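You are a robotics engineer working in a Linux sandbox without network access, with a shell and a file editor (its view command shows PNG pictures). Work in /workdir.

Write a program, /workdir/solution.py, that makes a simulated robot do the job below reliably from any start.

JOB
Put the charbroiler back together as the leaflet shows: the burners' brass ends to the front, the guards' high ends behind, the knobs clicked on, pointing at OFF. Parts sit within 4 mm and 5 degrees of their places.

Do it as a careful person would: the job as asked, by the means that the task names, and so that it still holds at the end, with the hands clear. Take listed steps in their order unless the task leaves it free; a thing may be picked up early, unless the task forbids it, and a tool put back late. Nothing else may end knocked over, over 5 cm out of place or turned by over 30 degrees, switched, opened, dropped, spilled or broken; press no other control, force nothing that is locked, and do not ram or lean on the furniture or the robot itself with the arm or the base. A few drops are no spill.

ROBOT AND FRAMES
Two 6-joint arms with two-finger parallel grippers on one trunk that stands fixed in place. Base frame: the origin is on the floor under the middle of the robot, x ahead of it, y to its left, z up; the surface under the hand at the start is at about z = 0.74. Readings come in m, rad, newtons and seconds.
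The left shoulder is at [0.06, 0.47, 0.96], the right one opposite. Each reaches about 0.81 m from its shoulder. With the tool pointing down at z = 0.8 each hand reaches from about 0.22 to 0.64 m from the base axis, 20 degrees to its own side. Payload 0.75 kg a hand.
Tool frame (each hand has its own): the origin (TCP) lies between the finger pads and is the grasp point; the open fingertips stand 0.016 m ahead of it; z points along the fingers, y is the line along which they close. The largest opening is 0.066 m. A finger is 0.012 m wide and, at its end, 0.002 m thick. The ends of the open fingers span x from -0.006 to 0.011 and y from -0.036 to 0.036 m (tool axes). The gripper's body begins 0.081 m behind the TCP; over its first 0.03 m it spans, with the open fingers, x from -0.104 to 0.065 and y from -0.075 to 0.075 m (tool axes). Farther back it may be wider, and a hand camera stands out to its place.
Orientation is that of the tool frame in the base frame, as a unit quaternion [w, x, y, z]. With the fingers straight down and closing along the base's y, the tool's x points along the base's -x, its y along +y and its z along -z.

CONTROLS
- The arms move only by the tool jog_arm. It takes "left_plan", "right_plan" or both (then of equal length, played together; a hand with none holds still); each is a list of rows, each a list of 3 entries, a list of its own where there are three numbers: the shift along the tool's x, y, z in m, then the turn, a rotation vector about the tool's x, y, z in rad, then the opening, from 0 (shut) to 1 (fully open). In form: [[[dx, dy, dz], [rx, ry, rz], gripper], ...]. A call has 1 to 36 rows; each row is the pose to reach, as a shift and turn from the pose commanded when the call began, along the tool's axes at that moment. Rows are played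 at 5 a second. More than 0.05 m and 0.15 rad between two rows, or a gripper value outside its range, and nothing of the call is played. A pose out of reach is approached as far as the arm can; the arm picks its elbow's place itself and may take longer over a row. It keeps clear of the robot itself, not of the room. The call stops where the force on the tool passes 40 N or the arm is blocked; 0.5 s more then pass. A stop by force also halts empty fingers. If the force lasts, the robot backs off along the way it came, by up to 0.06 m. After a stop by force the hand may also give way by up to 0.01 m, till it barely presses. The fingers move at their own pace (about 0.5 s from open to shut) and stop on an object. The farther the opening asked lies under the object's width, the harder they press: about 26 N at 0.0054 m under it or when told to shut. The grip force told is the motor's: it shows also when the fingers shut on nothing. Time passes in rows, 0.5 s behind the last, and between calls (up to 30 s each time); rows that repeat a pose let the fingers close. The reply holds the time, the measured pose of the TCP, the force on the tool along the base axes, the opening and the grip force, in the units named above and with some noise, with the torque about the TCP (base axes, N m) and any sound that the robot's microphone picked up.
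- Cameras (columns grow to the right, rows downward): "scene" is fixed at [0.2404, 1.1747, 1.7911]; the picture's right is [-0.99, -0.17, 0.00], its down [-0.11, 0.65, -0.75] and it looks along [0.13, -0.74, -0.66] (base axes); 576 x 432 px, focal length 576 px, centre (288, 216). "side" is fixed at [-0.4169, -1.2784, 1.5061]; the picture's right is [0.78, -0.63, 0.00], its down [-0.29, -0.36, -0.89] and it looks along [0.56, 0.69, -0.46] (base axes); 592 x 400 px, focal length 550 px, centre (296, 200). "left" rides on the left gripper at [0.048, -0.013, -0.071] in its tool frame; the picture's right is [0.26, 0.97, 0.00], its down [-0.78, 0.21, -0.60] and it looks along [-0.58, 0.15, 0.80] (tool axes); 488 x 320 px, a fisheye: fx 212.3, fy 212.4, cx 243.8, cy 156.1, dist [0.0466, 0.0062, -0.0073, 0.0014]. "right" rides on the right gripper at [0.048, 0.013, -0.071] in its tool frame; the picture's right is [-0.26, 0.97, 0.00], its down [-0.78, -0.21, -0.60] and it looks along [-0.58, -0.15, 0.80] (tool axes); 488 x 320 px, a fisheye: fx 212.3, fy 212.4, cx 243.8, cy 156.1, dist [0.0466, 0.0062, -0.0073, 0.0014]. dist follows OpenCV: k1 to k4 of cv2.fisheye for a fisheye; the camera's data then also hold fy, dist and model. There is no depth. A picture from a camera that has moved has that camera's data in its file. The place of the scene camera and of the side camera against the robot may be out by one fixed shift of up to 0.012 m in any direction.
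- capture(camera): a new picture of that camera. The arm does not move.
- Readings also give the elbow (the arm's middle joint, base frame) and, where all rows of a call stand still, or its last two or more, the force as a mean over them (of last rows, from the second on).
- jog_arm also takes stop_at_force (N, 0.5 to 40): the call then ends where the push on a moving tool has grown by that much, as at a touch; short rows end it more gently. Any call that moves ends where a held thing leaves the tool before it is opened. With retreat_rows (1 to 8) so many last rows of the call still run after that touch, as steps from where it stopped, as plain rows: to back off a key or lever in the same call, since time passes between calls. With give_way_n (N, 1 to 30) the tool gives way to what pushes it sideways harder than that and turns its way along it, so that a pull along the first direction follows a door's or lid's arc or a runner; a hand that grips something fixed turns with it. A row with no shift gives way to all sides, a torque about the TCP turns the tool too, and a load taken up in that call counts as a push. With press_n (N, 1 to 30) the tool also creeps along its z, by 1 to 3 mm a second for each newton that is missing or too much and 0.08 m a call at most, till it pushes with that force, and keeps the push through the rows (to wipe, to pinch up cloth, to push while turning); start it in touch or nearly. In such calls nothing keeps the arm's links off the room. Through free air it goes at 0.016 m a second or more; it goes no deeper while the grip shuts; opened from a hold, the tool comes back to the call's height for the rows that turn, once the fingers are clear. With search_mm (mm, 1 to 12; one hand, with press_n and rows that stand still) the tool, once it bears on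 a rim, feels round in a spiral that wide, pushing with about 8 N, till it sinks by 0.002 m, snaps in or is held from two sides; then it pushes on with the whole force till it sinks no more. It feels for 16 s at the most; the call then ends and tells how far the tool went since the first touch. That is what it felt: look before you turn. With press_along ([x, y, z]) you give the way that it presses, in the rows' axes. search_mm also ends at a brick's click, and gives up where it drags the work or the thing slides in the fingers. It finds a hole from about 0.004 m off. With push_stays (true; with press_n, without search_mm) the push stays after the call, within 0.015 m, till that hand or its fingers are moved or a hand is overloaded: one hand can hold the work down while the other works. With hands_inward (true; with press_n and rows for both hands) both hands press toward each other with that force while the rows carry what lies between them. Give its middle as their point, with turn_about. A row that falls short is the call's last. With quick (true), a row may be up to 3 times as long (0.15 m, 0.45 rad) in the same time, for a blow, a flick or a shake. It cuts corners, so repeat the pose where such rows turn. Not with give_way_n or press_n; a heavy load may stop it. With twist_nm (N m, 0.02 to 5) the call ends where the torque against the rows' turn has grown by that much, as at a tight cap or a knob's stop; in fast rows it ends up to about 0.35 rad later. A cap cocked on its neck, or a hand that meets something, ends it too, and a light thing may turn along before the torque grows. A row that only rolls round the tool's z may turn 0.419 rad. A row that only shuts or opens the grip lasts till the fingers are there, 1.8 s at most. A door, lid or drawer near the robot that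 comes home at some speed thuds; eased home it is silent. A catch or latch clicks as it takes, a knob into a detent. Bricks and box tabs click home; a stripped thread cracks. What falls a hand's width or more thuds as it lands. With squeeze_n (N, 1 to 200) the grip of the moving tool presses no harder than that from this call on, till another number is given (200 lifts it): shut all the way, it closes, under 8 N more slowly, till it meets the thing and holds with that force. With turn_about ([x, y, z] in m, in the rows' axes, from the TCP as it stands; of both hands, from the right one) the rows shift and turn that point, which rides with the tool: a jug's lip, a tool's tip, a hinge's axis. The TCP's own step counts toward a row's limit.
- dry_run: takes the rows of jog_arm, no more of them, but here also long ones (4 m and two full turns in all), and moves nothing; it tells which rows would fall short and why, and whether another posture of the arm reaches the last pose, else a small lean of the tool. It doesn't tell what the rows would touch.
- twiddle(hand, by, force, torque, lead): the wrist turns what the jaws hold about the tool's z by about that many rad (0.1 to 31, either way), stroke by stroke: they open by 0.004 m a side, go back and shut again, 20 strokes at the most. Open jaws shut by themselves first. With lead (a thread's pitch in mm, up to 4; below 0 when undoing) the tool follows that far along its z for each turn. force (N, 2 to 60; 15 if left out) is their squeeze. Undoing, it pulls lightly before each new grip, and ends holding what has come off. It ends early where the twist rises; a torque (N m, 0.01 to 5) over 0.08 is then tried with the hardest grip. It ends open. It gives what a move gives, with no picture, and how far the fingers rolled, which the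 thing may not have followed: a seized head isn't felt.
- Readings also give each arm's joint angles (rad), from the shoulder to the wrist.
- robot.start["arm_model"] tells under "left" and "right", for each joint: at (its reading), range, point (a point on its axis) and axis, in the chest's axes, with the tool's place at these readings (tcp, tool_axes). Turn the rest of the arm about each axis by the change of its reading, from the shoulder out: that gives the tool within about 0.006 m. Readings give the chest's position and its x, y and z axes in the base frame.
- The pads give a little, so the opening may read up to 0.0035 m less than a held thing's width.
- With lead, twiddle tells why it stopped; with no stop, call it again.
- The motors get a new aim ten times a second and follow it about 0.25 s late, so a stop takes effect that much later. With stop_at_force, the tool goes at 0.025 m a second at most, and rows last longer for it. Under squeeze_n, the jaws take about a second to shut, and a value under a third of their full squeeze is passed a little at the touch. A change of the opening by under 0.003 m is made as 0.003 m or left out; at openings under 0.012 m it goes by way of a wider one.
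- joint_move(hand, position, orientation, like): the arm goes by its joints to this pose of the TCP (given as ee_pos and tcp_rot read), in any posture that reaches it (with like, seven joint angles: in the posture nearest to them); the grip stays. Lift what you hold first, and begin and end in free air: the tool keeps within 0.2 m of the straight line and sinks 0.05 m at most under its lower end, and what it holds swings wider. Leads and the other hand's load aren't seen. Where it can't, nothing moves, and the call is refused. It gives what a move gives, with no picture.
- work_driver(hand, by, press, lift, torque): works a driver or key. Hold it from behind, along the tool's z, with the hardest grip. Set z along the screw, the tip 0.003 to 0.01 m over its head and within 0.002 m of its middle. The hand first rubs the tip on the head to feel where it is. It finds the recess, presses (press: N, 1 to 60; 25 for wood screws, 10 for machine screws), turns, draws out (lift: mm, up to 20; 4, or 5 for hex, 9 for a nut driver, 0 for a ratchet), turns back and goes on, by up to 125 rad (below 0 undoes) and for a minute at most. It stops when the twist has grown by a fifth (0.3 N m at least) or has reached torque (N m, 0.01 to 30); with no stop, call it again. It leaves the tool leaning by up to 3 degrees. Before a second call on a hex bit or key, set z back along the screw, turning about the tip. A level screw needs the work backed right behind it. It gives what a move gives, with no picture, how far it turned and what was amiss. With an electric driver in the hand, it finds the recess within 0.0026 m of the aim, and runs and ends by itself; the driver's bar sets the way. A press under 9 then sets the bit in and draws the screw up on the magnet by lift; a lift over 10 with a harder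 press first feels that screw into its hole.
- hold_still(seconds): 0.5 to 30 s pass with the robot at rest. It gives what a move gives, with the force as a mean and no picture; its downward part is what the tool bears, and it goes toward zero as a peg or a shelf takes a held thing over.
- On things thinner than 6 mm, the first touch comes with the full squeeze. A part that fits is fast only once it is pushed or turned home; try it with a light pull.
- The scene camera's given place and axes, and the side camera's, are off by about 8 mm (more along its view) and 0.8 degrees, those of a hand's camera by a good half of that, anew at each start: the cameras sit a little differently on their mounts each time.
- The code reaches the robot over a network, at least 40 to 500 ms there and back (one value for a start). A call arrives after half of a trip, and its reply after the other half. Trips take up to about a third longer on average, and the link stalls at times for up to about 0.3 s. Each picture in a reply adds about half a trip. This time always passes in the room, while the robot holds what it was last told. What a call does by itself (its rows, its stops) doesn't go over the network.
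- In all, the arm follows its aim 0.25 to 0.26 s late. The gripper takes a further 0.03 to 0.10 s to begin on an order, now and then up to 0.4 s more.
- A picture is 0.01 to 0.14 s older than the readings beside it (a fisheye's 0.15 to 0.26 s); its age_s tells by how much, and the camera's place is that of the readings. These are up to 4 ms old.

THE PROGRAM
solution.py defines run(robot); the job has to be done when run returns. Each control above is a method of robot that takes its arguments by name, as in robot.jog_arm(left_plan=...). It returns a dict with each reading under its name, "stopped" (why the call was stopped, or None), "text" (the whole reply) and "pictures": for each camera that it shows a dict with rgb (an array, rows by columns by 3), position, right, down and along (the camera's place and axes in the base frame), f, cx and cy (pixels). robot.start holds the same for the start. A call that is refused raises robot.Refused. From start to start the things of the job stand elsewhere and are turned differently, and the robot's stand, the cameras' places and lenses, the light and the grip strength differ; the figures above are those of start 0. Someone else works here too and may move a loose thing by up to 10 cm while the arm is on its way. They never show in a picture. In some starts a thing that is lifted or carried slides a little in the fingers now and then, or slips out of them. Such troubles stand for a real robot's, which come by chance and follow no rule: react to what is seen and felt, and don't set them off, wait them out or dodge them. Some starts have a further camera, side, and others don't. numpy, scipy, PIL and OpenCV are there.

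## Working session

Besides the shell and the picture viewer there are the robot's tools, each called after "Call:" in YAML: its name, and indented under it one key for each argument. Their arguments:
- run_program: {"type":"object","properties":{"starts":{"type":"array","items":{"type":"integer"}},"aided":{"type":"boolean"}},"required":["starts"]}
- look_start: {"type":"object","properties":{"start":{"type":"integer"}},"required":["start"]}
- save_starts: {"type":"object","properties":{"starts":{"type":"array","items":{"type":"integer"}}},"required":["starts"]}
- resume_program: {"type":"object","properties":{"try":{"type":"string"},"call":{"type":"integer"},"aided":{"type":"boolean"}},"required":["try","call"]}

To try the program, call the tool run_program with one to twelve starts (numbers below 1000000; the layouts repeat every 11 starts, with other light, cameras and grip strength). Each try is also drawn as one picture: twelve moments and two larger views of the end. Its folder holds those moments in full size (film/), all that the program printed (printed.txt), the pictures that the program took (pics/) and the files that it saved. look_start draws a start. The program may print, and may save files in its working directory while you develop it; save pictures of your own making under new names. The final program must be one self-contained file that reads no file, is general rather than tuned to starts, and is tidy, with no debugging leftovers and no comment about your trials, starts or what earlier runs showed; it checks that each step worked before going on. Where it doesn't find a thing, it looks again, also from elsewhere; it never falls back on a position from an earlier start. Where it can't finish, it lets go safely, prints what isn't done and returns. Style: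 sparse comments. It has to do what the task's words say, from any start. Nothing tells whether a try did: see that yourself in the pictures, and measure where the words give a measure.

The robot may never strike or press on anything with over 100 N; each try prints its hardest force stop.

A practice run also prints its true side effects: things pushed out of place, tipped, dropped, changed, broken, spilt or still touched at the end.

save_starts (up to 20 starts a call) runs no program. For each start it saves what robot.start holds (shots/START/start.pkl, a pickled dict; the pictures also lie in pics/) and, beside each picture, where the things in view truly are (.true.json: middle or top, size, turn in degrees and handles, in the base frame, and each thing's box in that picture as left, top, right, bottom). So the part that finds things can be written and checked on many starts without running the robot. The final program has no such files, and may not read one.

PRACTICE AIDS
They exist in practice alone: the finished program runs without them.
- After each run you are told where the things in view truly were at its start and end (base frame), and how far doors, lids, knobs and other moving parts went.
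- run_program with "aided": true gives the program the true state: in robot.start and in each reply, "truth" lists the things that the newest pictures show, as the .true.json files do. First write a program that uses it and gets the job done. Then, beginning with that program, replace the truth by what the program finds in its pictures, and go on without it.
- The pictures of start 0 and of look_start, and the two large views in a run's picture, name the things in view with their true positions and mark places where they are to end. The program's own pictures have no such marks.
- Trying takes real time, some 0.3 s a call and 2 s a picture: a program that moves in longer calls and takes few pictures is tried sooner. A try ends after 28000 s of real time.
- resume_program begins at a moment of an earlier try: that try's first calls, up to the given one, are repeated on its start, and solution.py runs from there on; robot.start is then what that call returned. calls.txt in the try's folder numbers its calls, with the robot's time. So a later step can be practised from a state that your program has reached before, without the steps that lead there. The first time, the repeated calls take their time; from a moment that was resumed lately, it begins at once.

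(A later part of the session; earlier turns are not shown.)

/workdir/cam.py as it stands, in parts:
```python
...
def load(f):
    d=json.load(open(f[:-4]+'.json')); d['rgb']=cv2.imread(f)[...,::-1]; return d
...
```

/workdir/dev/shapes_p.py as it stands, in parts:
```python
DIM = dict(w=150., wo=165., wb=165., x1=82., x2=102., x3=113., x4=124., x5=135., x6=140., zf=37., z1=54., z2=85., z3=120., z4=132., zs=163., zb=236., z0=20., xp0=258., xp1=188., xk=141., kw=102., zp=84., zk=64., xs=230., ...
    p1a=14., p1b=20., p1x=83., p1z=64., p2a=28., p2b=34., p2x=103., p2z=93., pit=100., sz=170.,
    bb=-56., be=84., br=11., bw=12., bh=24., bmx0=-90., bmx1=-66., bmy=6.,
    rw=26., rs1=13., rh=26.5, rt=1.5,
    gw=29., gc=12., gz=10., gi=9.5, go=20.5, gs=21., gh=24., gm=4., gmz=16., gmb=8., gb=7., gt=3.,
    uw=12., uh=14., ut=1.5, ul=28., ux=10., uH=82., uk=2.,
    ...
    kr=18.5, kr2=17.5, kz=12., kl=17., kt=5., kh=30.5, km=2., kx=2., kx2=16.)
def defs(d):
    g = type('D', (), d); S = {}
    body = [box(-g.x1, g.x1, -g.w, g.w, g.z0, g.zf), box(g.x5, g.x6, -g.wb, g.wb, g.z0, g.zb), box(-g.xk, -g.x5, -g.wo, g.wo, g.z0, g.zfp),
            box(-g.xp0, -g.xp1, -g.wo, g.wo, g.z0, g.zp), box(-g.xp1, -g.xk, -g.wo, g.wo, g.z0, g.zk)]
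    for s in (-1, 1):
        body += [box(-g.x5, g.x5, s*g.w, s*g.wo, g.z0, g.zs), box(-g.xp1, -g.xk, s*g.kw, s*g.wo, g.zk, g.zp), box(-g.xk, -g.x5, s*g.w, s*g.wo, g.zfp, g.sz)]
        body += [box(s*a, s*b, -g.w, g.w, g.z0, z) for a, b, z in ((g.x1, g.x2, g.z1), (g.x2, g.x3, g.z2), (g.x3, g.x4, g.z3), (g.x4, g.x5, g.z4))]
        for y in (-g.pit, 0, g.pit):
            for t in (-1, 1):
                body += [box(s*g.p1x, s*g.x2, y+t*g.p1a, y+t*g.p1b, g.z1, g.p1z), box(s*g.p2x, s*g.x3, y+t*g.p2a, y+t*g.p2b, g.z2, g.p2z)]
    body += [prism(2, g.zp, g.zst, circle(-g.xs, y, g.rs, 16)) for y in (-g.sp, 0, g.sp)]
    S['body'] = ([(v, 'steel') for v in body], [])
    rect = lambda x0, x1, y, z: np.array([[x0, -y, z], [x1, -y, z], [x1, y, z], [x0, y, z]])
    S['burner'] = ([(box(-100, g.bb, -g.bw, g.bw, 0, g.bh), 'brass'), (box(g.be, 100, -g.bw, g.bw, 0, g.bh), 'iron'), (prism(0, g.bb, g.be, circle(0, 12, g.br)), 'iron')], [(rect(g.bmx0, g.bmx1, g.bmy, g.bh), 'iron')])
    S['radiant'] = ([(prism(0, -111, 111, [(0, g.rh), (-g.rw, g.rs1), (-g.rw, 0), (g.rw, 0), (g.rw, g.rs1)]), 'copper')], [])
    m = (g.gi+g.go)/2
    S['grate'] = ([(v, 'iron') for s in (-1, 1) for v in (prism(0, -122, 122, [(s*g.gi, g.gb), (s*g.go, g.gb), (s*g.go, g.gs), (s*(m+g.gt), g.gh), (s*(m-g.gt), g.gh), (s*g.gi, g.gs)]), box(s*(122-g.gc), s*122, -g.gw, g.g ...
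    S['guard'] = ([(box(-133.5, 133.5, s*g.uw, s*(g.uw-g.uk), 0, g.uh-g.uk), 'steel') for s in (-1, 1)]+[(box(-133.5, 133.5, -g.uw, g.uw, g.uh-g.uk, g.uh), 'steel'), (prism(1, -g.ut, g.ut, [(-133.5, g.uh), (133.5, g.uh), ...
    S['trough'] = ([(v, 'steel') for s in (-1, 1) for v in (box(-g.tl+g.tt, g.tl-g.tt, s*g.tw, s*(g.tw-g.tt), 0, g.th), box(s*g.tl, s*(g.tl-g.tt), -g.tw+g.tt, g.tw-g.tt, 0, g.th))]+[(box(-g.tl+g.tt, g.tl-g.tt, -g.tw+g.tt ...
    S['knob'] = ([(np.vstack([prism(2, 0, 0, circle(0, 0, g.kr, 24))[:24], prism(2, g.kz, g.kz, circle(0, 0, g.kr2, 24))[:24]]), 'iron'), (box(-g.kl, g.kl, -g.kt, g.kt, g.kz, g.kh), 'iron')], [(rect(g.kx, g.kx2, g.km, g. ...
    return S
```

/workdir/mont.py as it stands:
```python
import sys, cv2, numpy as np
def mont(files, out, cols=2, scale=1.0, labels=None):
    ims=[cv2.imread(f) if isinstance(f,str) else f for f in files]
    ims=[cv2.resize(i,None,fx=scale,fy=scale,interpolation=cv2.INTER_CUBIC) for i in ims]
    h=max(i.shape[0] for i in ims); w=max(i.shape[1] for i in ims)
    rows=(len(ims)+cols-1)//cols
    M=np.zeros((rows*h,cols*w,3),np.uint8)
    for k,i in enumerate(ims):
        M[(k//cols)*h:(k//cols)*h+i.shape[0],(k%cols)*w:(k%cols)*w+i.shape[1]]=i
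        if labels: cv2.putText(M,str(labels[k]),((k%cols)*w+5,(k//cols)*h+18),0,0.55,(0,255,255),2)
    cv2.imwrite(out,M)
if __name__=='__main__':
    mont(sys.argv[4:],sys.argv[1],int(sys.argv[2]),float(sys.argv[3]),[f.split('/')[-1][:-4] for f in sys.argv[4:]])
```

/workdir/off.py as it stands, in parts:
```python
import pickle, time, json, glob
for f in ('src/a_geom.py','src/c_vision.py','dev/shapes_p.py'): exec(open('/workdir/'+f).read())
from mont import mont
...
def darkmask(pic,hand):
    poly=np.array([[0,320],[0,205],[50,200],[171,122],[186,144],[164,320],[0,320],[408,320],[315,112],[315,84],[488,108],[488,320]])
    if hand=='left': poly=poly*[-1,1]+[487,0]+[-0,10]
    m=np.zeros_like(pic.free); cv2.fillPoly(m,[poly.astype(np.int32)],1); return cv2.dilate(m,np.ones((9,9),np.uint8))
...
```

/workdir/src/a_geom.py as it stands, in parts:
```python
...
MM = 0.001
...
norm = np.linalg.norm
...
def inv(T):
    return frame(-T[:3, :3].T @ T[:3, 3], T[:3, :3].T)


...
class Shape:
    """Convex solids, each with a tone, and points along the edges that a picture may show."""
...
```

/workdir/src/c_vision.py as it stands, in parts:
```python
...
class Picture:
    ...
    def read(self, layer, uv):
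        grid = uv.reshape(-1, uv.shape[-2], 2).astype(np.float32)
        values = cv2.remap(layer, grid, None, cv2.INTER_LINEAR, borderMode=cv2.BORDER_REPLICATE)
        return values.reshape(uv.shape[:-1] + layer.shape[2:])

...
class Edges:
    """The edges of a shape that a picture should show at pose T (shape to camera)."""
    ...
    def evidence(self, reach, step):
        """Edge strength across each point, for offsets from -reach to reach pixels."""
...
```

View /workdir/view/a.png

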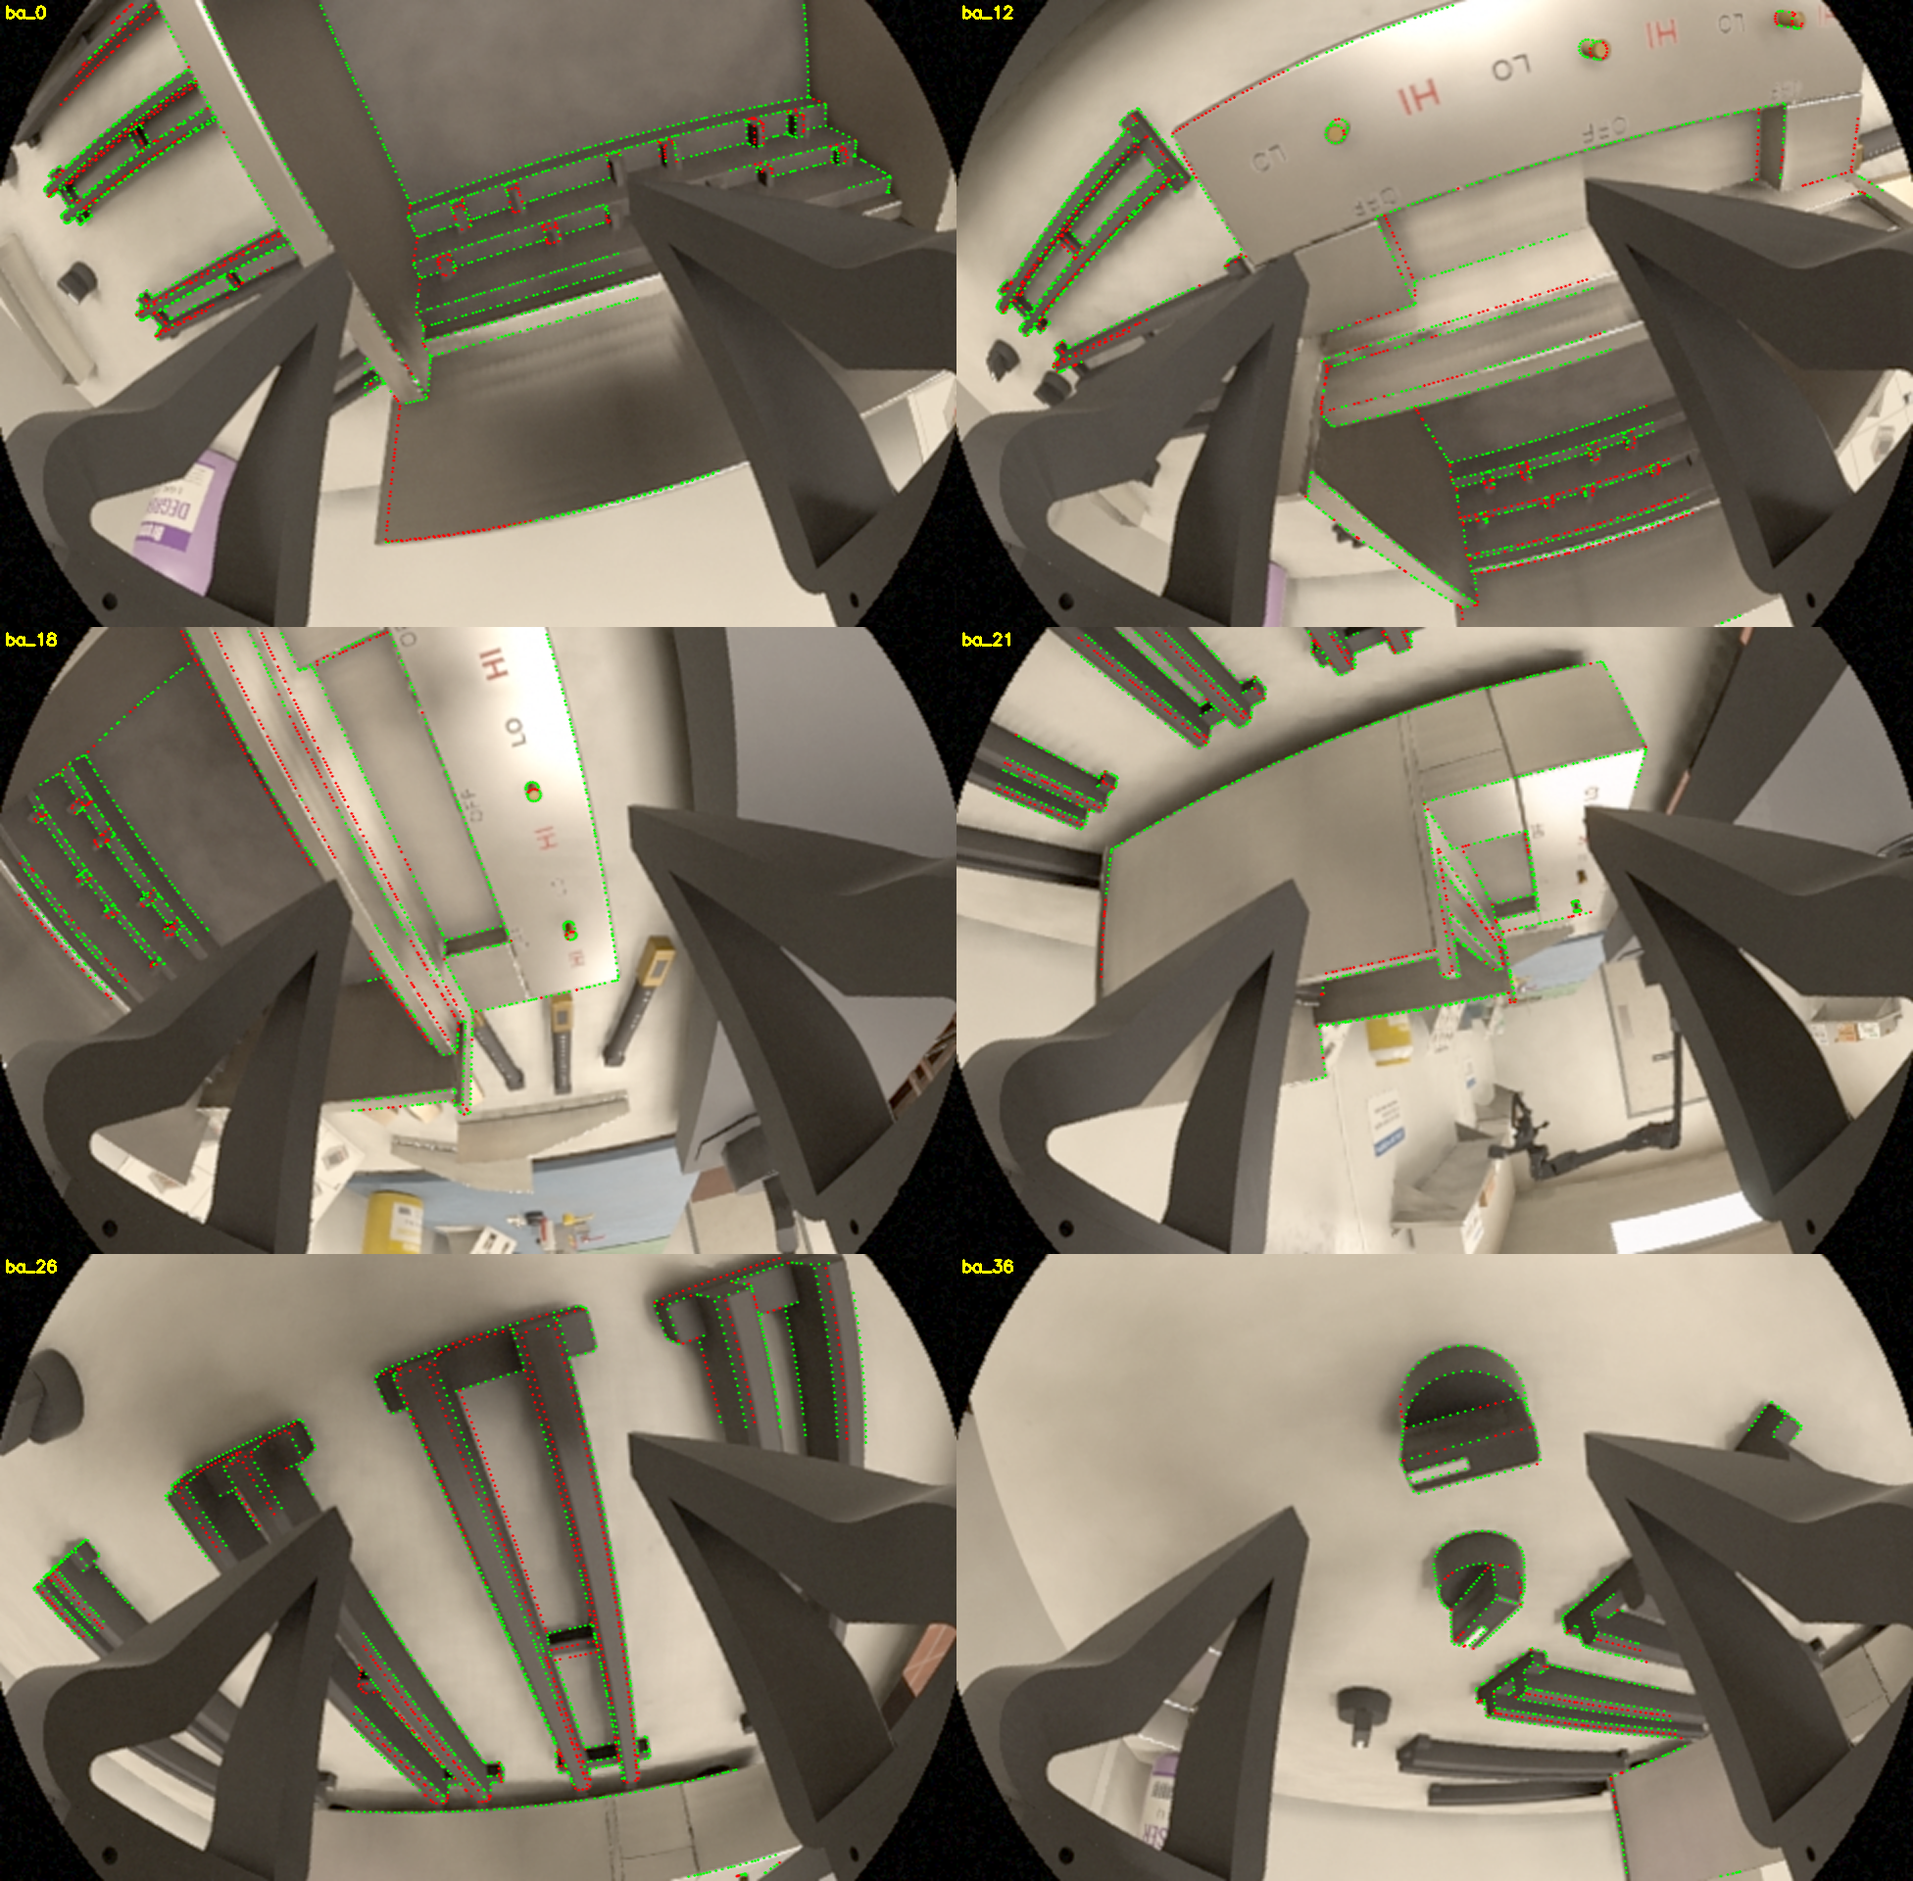

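View /workdir/view/b.png

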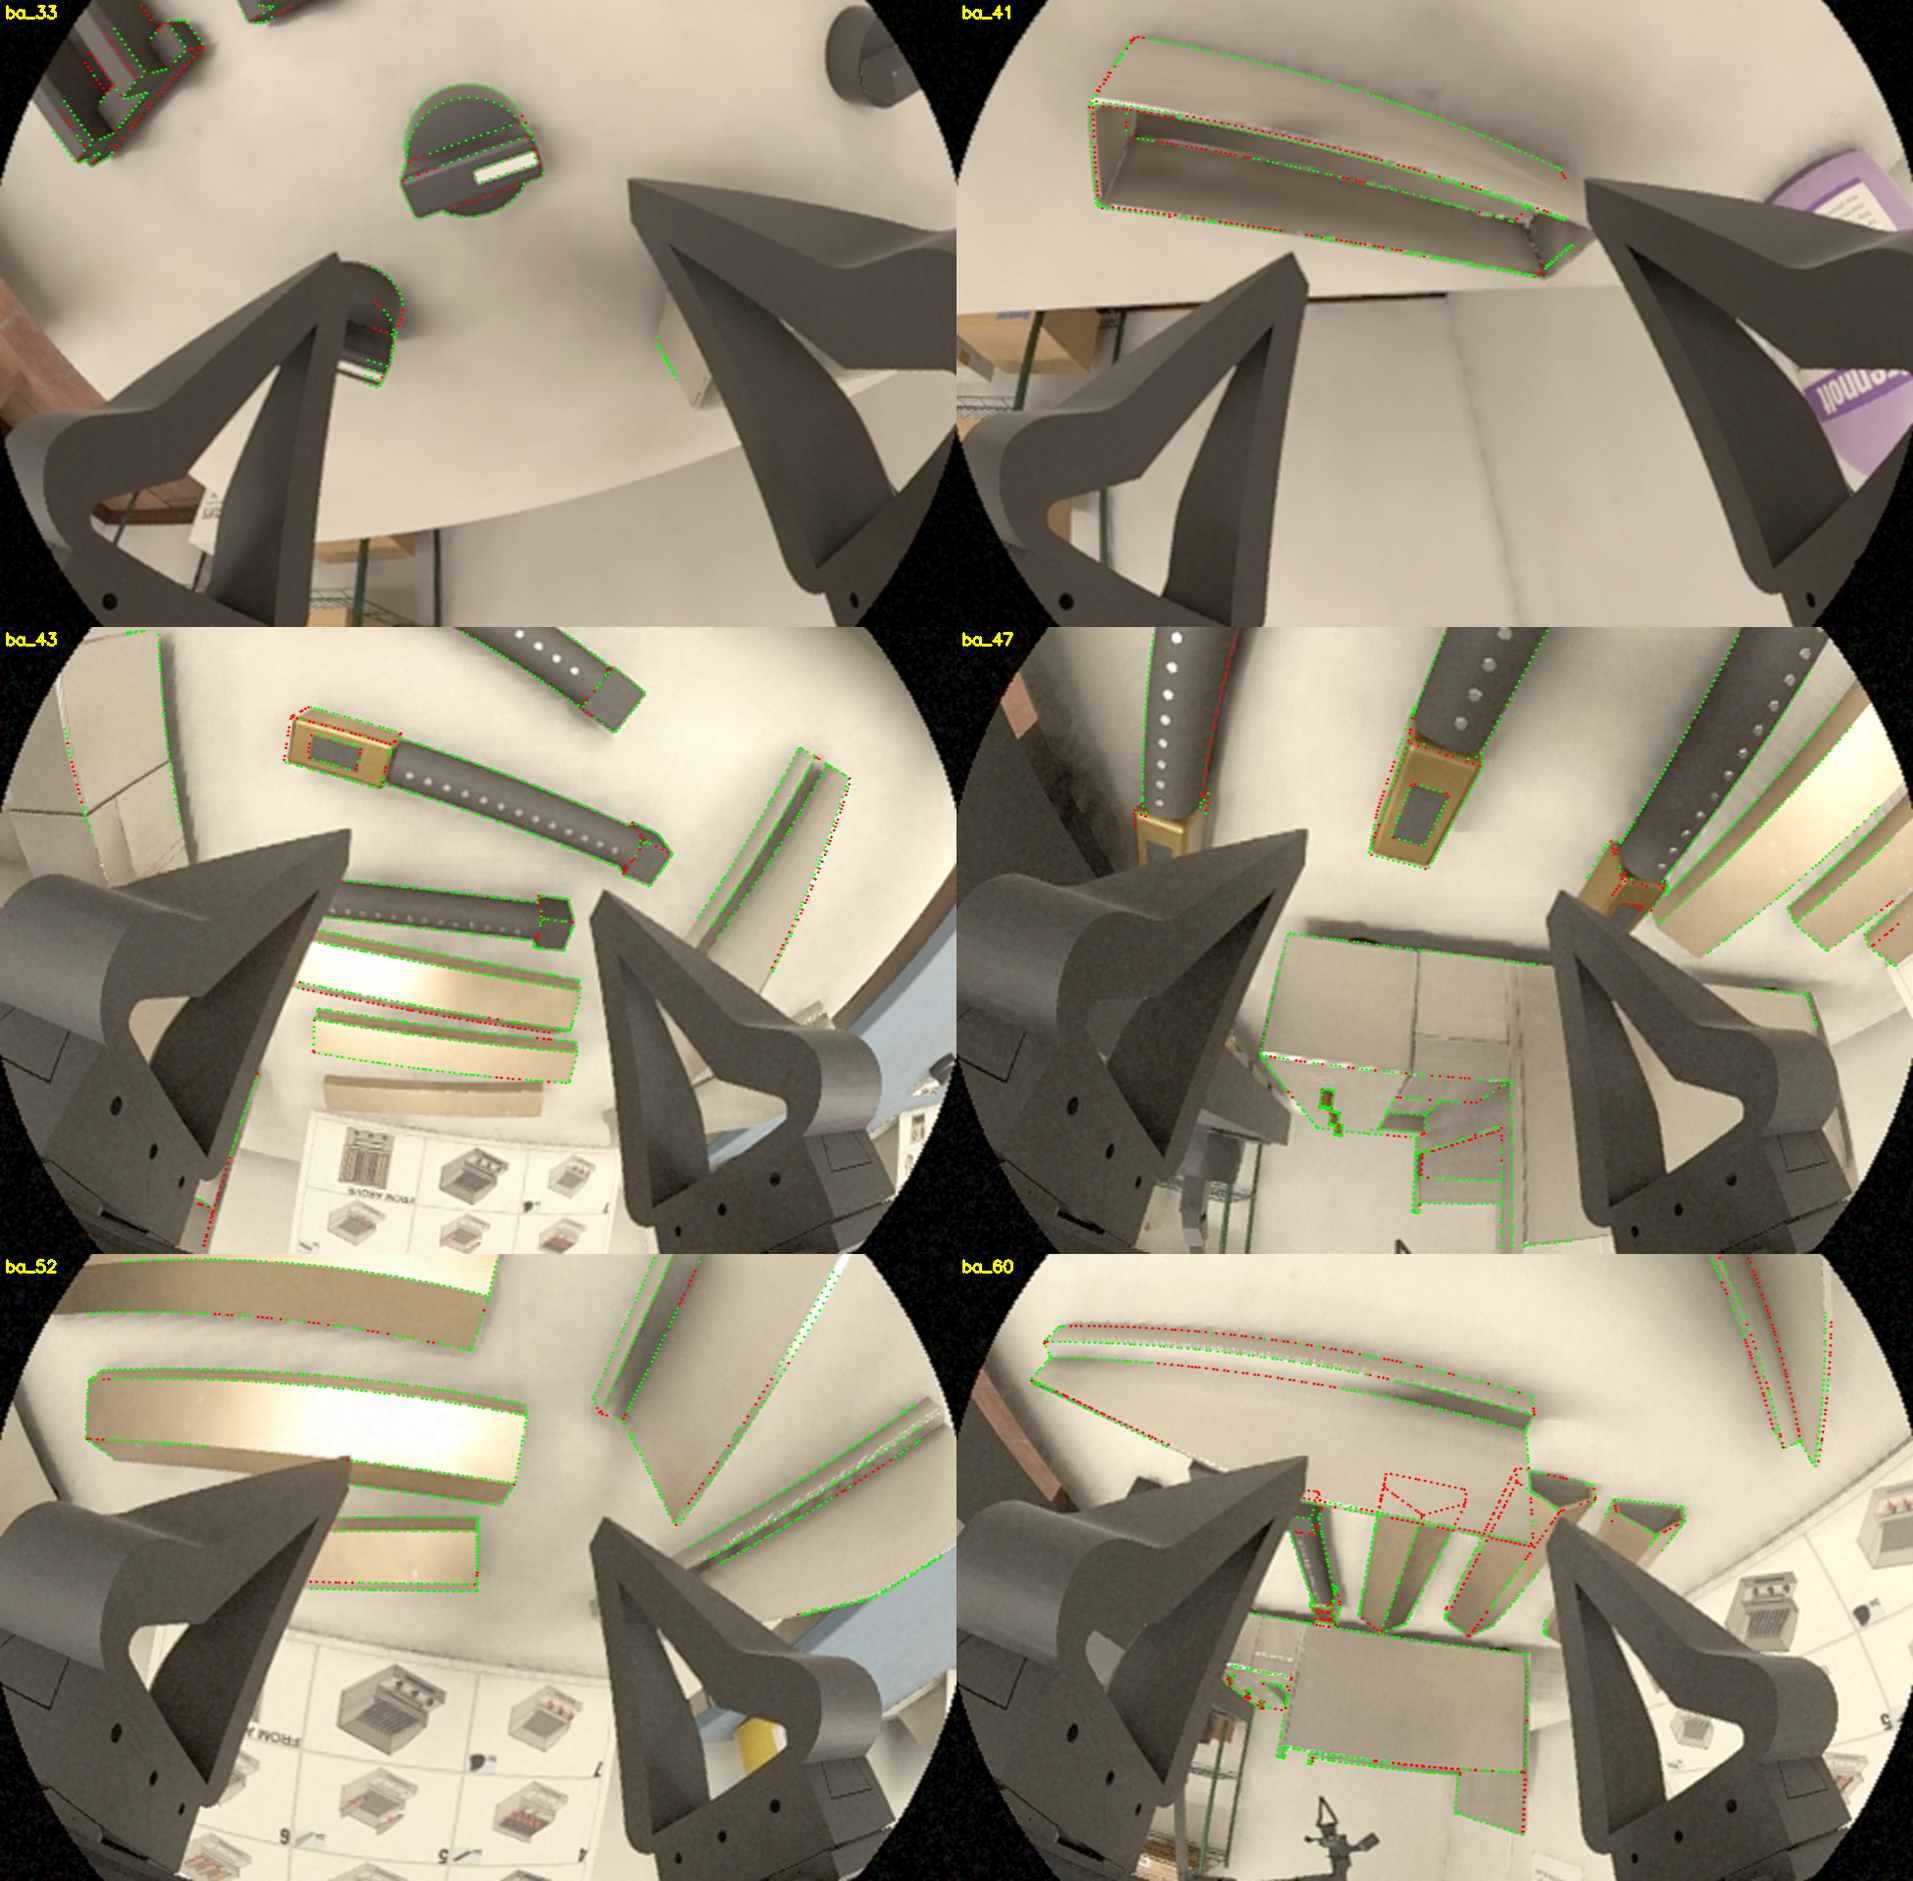

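```bash
cd /workdir; cat > scan.py <<'E'
exec(open('off.py').read())
import sys
objs,V=pickle.load(open('ba1.pkl','rb')); dim,cams,poses=pickle.load(open('ba2.pkl','rb')); dim={**DIM,**dim}
pics=[]
for h,d,r,_,_ in V:
    p=Picture(d); p.free[darkmask(p,h)>0]=0; pics.append(p)
corn=lambda D:{k:np.vstack([v for v,_ in s]+[m[0] for m in mk])*MM for k,(s,mk) in D.items()}
S={k:Shape(*v) for k,v in defs(dim).items()}; c0=corn(defs(dim))
ds=np.arange(-10,10.1,.5)
E=[]
for c,pic in enumerate(pics):
    Ci=inv(cams[c])
    for o,(k,_) in enumerate(objs):
        T=Ci@poses[o]
        if k!='body' and (norm(T[:3,3])>.3 or T[2,3]<0): continue
        e=Edges(pic,S[k],T,[(S['body'],Ci@poses[0])] if o else [],True)
        if len(e)>10: e.ev=e.evidence(20,.5); E.append((k,e))
import PIL.Image
names=sys.argv[1:]; ims=[]
for n in names:
    c1=corn(defs({**dim,n:dim[n]+.01})); sc=np.zeros(len(ds)); cnt=0
    for k,e in E:
        dC=(c1[k]-c0[k])/.01
        if not dC.any(): continue
        s=S[k]; i=e.index; dP=dC[s.ends[0][i]]*(1-s.share[i])[:,None]+dC[s.ends[1][i]]*s.share[i][:,None]
        j=(dP*e.J[:,:3]).sum(1); m=np.flatnonzero(abs(j)>.6); d,st,fl,sh=e.ev
        if not len(m): continue
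        t=st**2/(st**2+9*fl**2)*np.clip(st/gaussian_filter1d(st+1e-3,5,axis=1),0,1.6)
        col=np.clip(np.rint((j[m,None]*ds-d[0])/.5).astype(int),0,len(d)-1); sc+=t[m[:,None],col].sum(0); cnt+=len(m)
    sc/=max(cnt,1); im=np.full((130,420,3),255,np.uint8)
    cv2.polylines(im,[np.c_[10+np.arange(len(ds))*10,120-sc*90].astype(np.int32)],False,(0,0,200),1)
    for v in range(int(np.ceil((dim[n]-10)/2))*2,int(dim[n]+10)+1,2):
        x=int(210+(v-dim[n])*20); cv2.line(im,(x,112),(x,118),(0,0,0)); cv2.putText(im,str(v),(x-10,128),0,.35,(0,0,0))
    cv2.line(im,(210,0),(210,110),(200,200,200)); cv2.putText(im,'%s n=%d'%(n,cnt),(5,12),0,.45,(0,0,0)); ims.append(im)
mont(ims,'view/a.png',4)
E
python scan.py wb x6 zb zfp xk kw zk sz x5 x4 z4 zs gmz gmb gm gb gs gz gc gi ul ux uh uH uw ut tw tl th tt tf rs1 bb be kz p1z p2z p1a p2a zst
```

```text
(no output)
```

View /workdir/view/a.png

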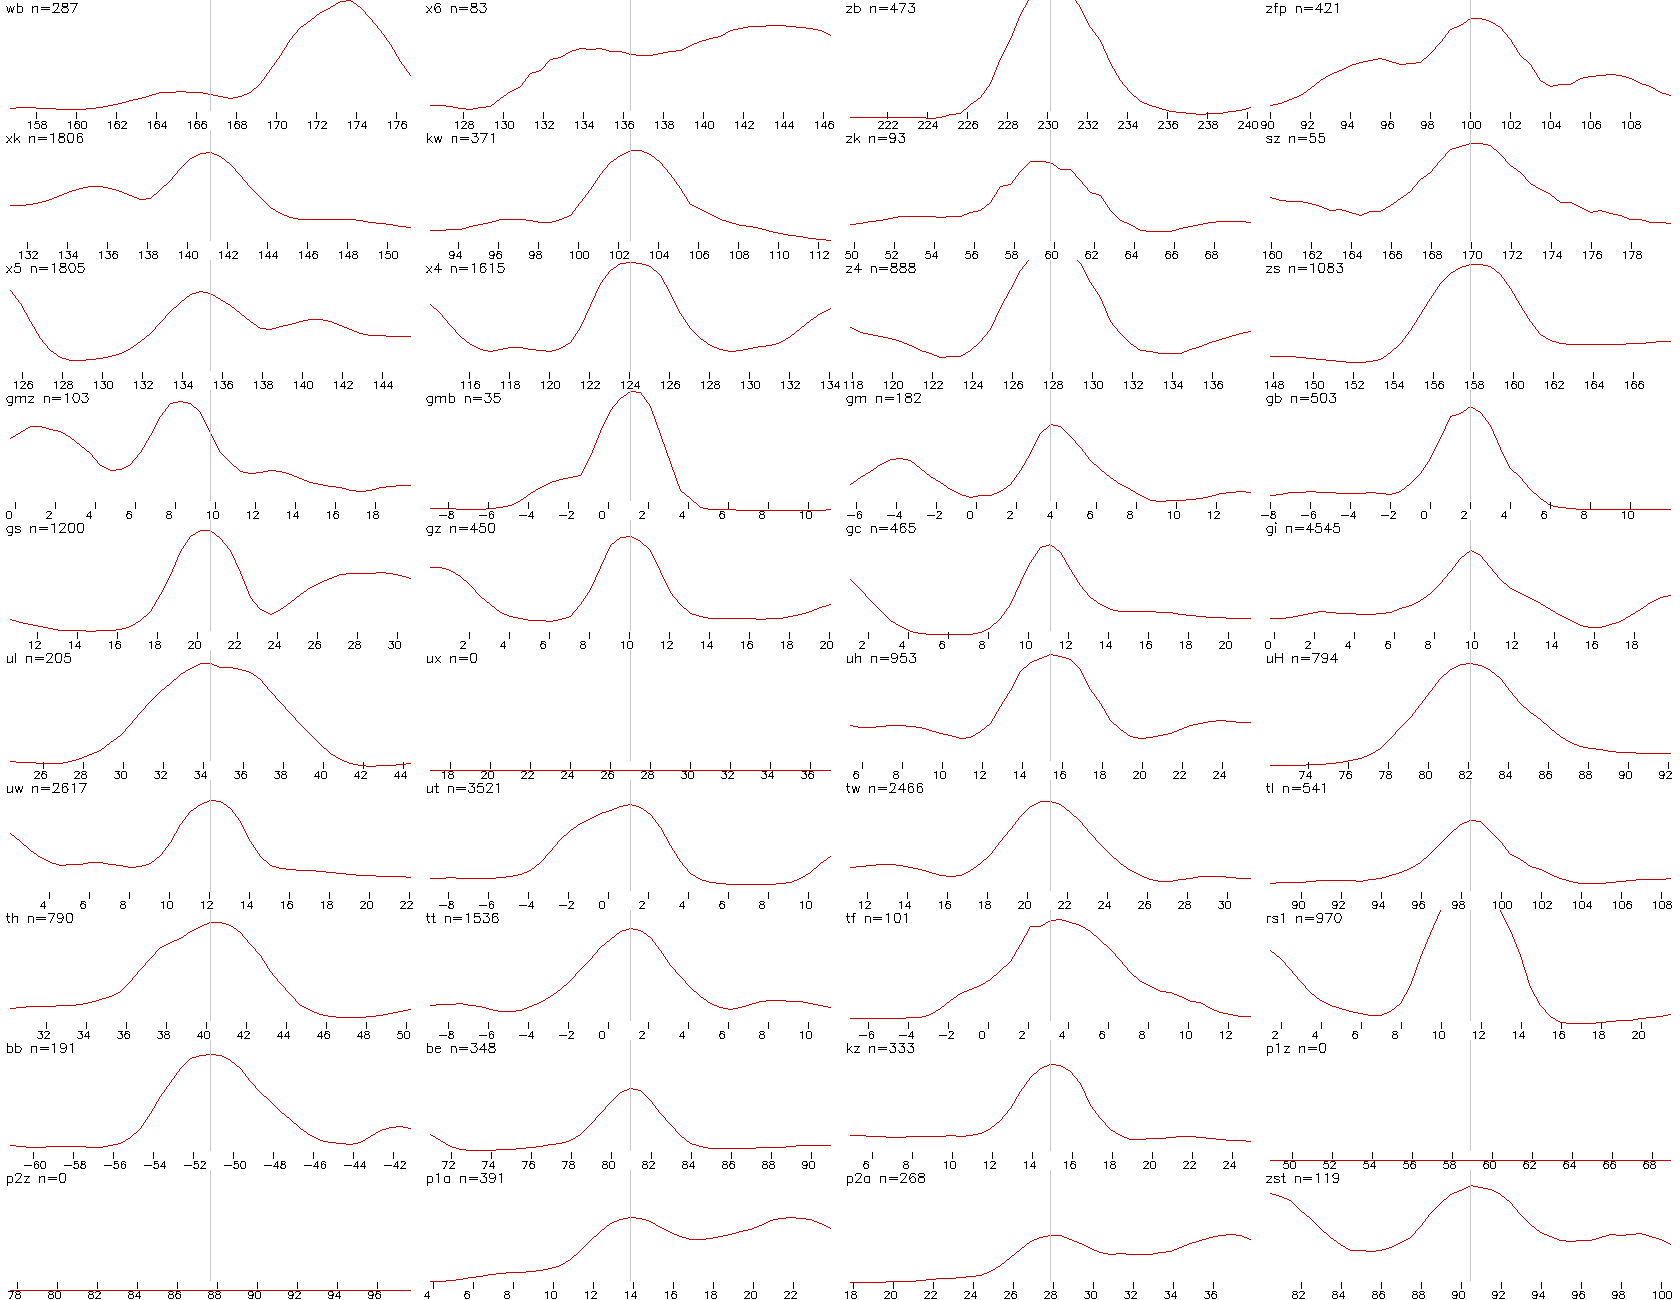

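```bash
cd /workdir; python - <<'E'
import pickle,re
s=open('dev/shapes_p.py').read()
dim,cams,poses=pickle.load(open('ba2.pkl','rb'))
dim.update(wb=173.3,x6=142.,gmz=8.7,tw=22.,tl=99.5,tw0=20.,tl0=98.,tt=1.5)
head='DIM = dict('+', '.join('%s=%.1f'%kv for kv in dim.items())+')\n'
s=head+s[s.index('def defs'):]
a=s.index("    S['trough']"); b=s.index("    S['knob']")
s=s[:a]+"""    S['trough'] = ([(v, 'steel') for s in (-1, 1) for v in (
        np.array([(t*(l-g.tt), s*(w-k), z) for t in (-1, 1) for k in (0, g.tt) for l, w, z in ((g.tl0, g.tw0, 0), (g.tl, g.tw, g.th))]),
        np.array([(s*(l-k), t*(w-g.tt), z) for t in (-1, 1) for k in (0, g.tt) for l, w, z in ((g.tl0, g.tw0, 0), (g.tl, g.tw, g.th))]))]+[(box(-g.tl0+g.tt, g.tl0-g.tt, -g.tw0+g.tt, g.tw0-g.tt, 0, g.tf), 'steel')], [])
"""+s[b:]
open('dev/shapes_p.py','w').write(s); pickle.dump((dim,cams,poses),open('ba2.pkl','wb'))
E
sed -i 's/<.2)\]/<.3)]/' ba2.py; time python ba2.py 7 cont
```

```text
0 support 0.619 max dim step 2.29
1 support 0.625 max dim step 1.29
2 support 0.628 max dim step 0.99
3 support 0.630 max dim step 0.55
4 support 0.631 max dim step 0.27
5 support 0.632 max dim step 0.21
6 support 0.633 max dim step 0.18
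w=151.2(0.1) wo=166.4(0.1) wb=172.7(0.1) x1=85.5(0.1) x2=101.8(0.1) x3=113.0(0.1) x4=123.9(0.1) x5=135.2(0.1) x6=135.6(0.2) zf=29.8(0.2) z1=49.3(0.2) z2=81.6(0.1) z3=115.5(0.1) z4=127.6(0.1) zs=157.7(0.1) zb=229.8(0.1) z0=12.3(0.1) xp0=260.8(0.1) xp1=191.2(0.1) xk=140.9(0.1) kw=102.5(0.1) zp=79.5(0.1) zk=59.7(0.2) xs=232.2(0.1) sp=100.5(0.1) zst=90.3(0.1) rs=3.5(0.0) zfp=99.8(0.2) p1a=13.6(0.1) p1b=21.2(0.1) p1x=86.4(0.1) p1z=59.7(0.2) p2a=27.8(0.1) p2b=35.4(0.1) p2x=103.5(0.1) p2z=88.1(0.2) pit=100.4(0.1) sz=169.8(0.2) bb=-51.1(0.1) be=80.9(0.1) br=11.7(0.0) bw=11.3(0.0) bh=23.0(0.1) bmx0=-88.5(0.2) bmx1=-64.3(0.2) bmy=6.0(0.1) rw=26.1(0.0) rs1=11.4(0.1) rh=26.9(0.1) rt=1.5(3.0) gw=28.8(0.0) gc=11.1(0.1) gz=10.0(0.1) gi=9.8(0.0) go=20.3(0.0) gs=20.6(0.1) gh=23.5(0.1) gm=4.0(0.1) gmz=8.0(0.1) gmb=1.2(0.2) gb=1.8(0.1) gt=3.5(0.0) uw=12.0(0.1) uh=15.4(0.1) ut=1.1(0.0) ul=34.7(0.2) ux=28.9(0.6) uH=82.2(0.1) uk=0.3(0.2) tw=21.0(0.1) th=40.2(0.2) tt=0.7(0.1) tf=4.3(0.3) tl=98.5(0.3) tc=2.0(3.0) kr=18.8(0.0) kr2=17.0(0.0) kz=14.9(0.1) kl=16.4(0.0) kt=5.4(0.0) kh=30.6(0.1) km=1.6(0.1) kx=1.0(0.1) kx2=15.5(0.2) tw0=19.8(0.1) tl0=98.9(0.3)
body [ 0.52 -0.12] -0.04938321080104286
[[-3.7 -0.5  0.8  0.   0.8 -0.2 -0.1 -0.2 -0.1 -0.4 -0.2 -0.2  0.1  0.3  0.4  0.4 -0.2]
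 [ 0.5 -0.2 -0.2  0.1 -0.1 -0.1 -0.1  0.5  0.4 -0.3 -0.5  0.3  0.5 -0.5  0.  -0.5 -0.8]
 [-0.1  0.   0.2 -0.3 -0.3  0.4  0.1 -0.2  0.1  0.4  0.3  0.1  0.1 -0.5  0.2 -0.3  0.1]]
real	0m39.403s
user	1m7.824s
sys	0m1.596s
```

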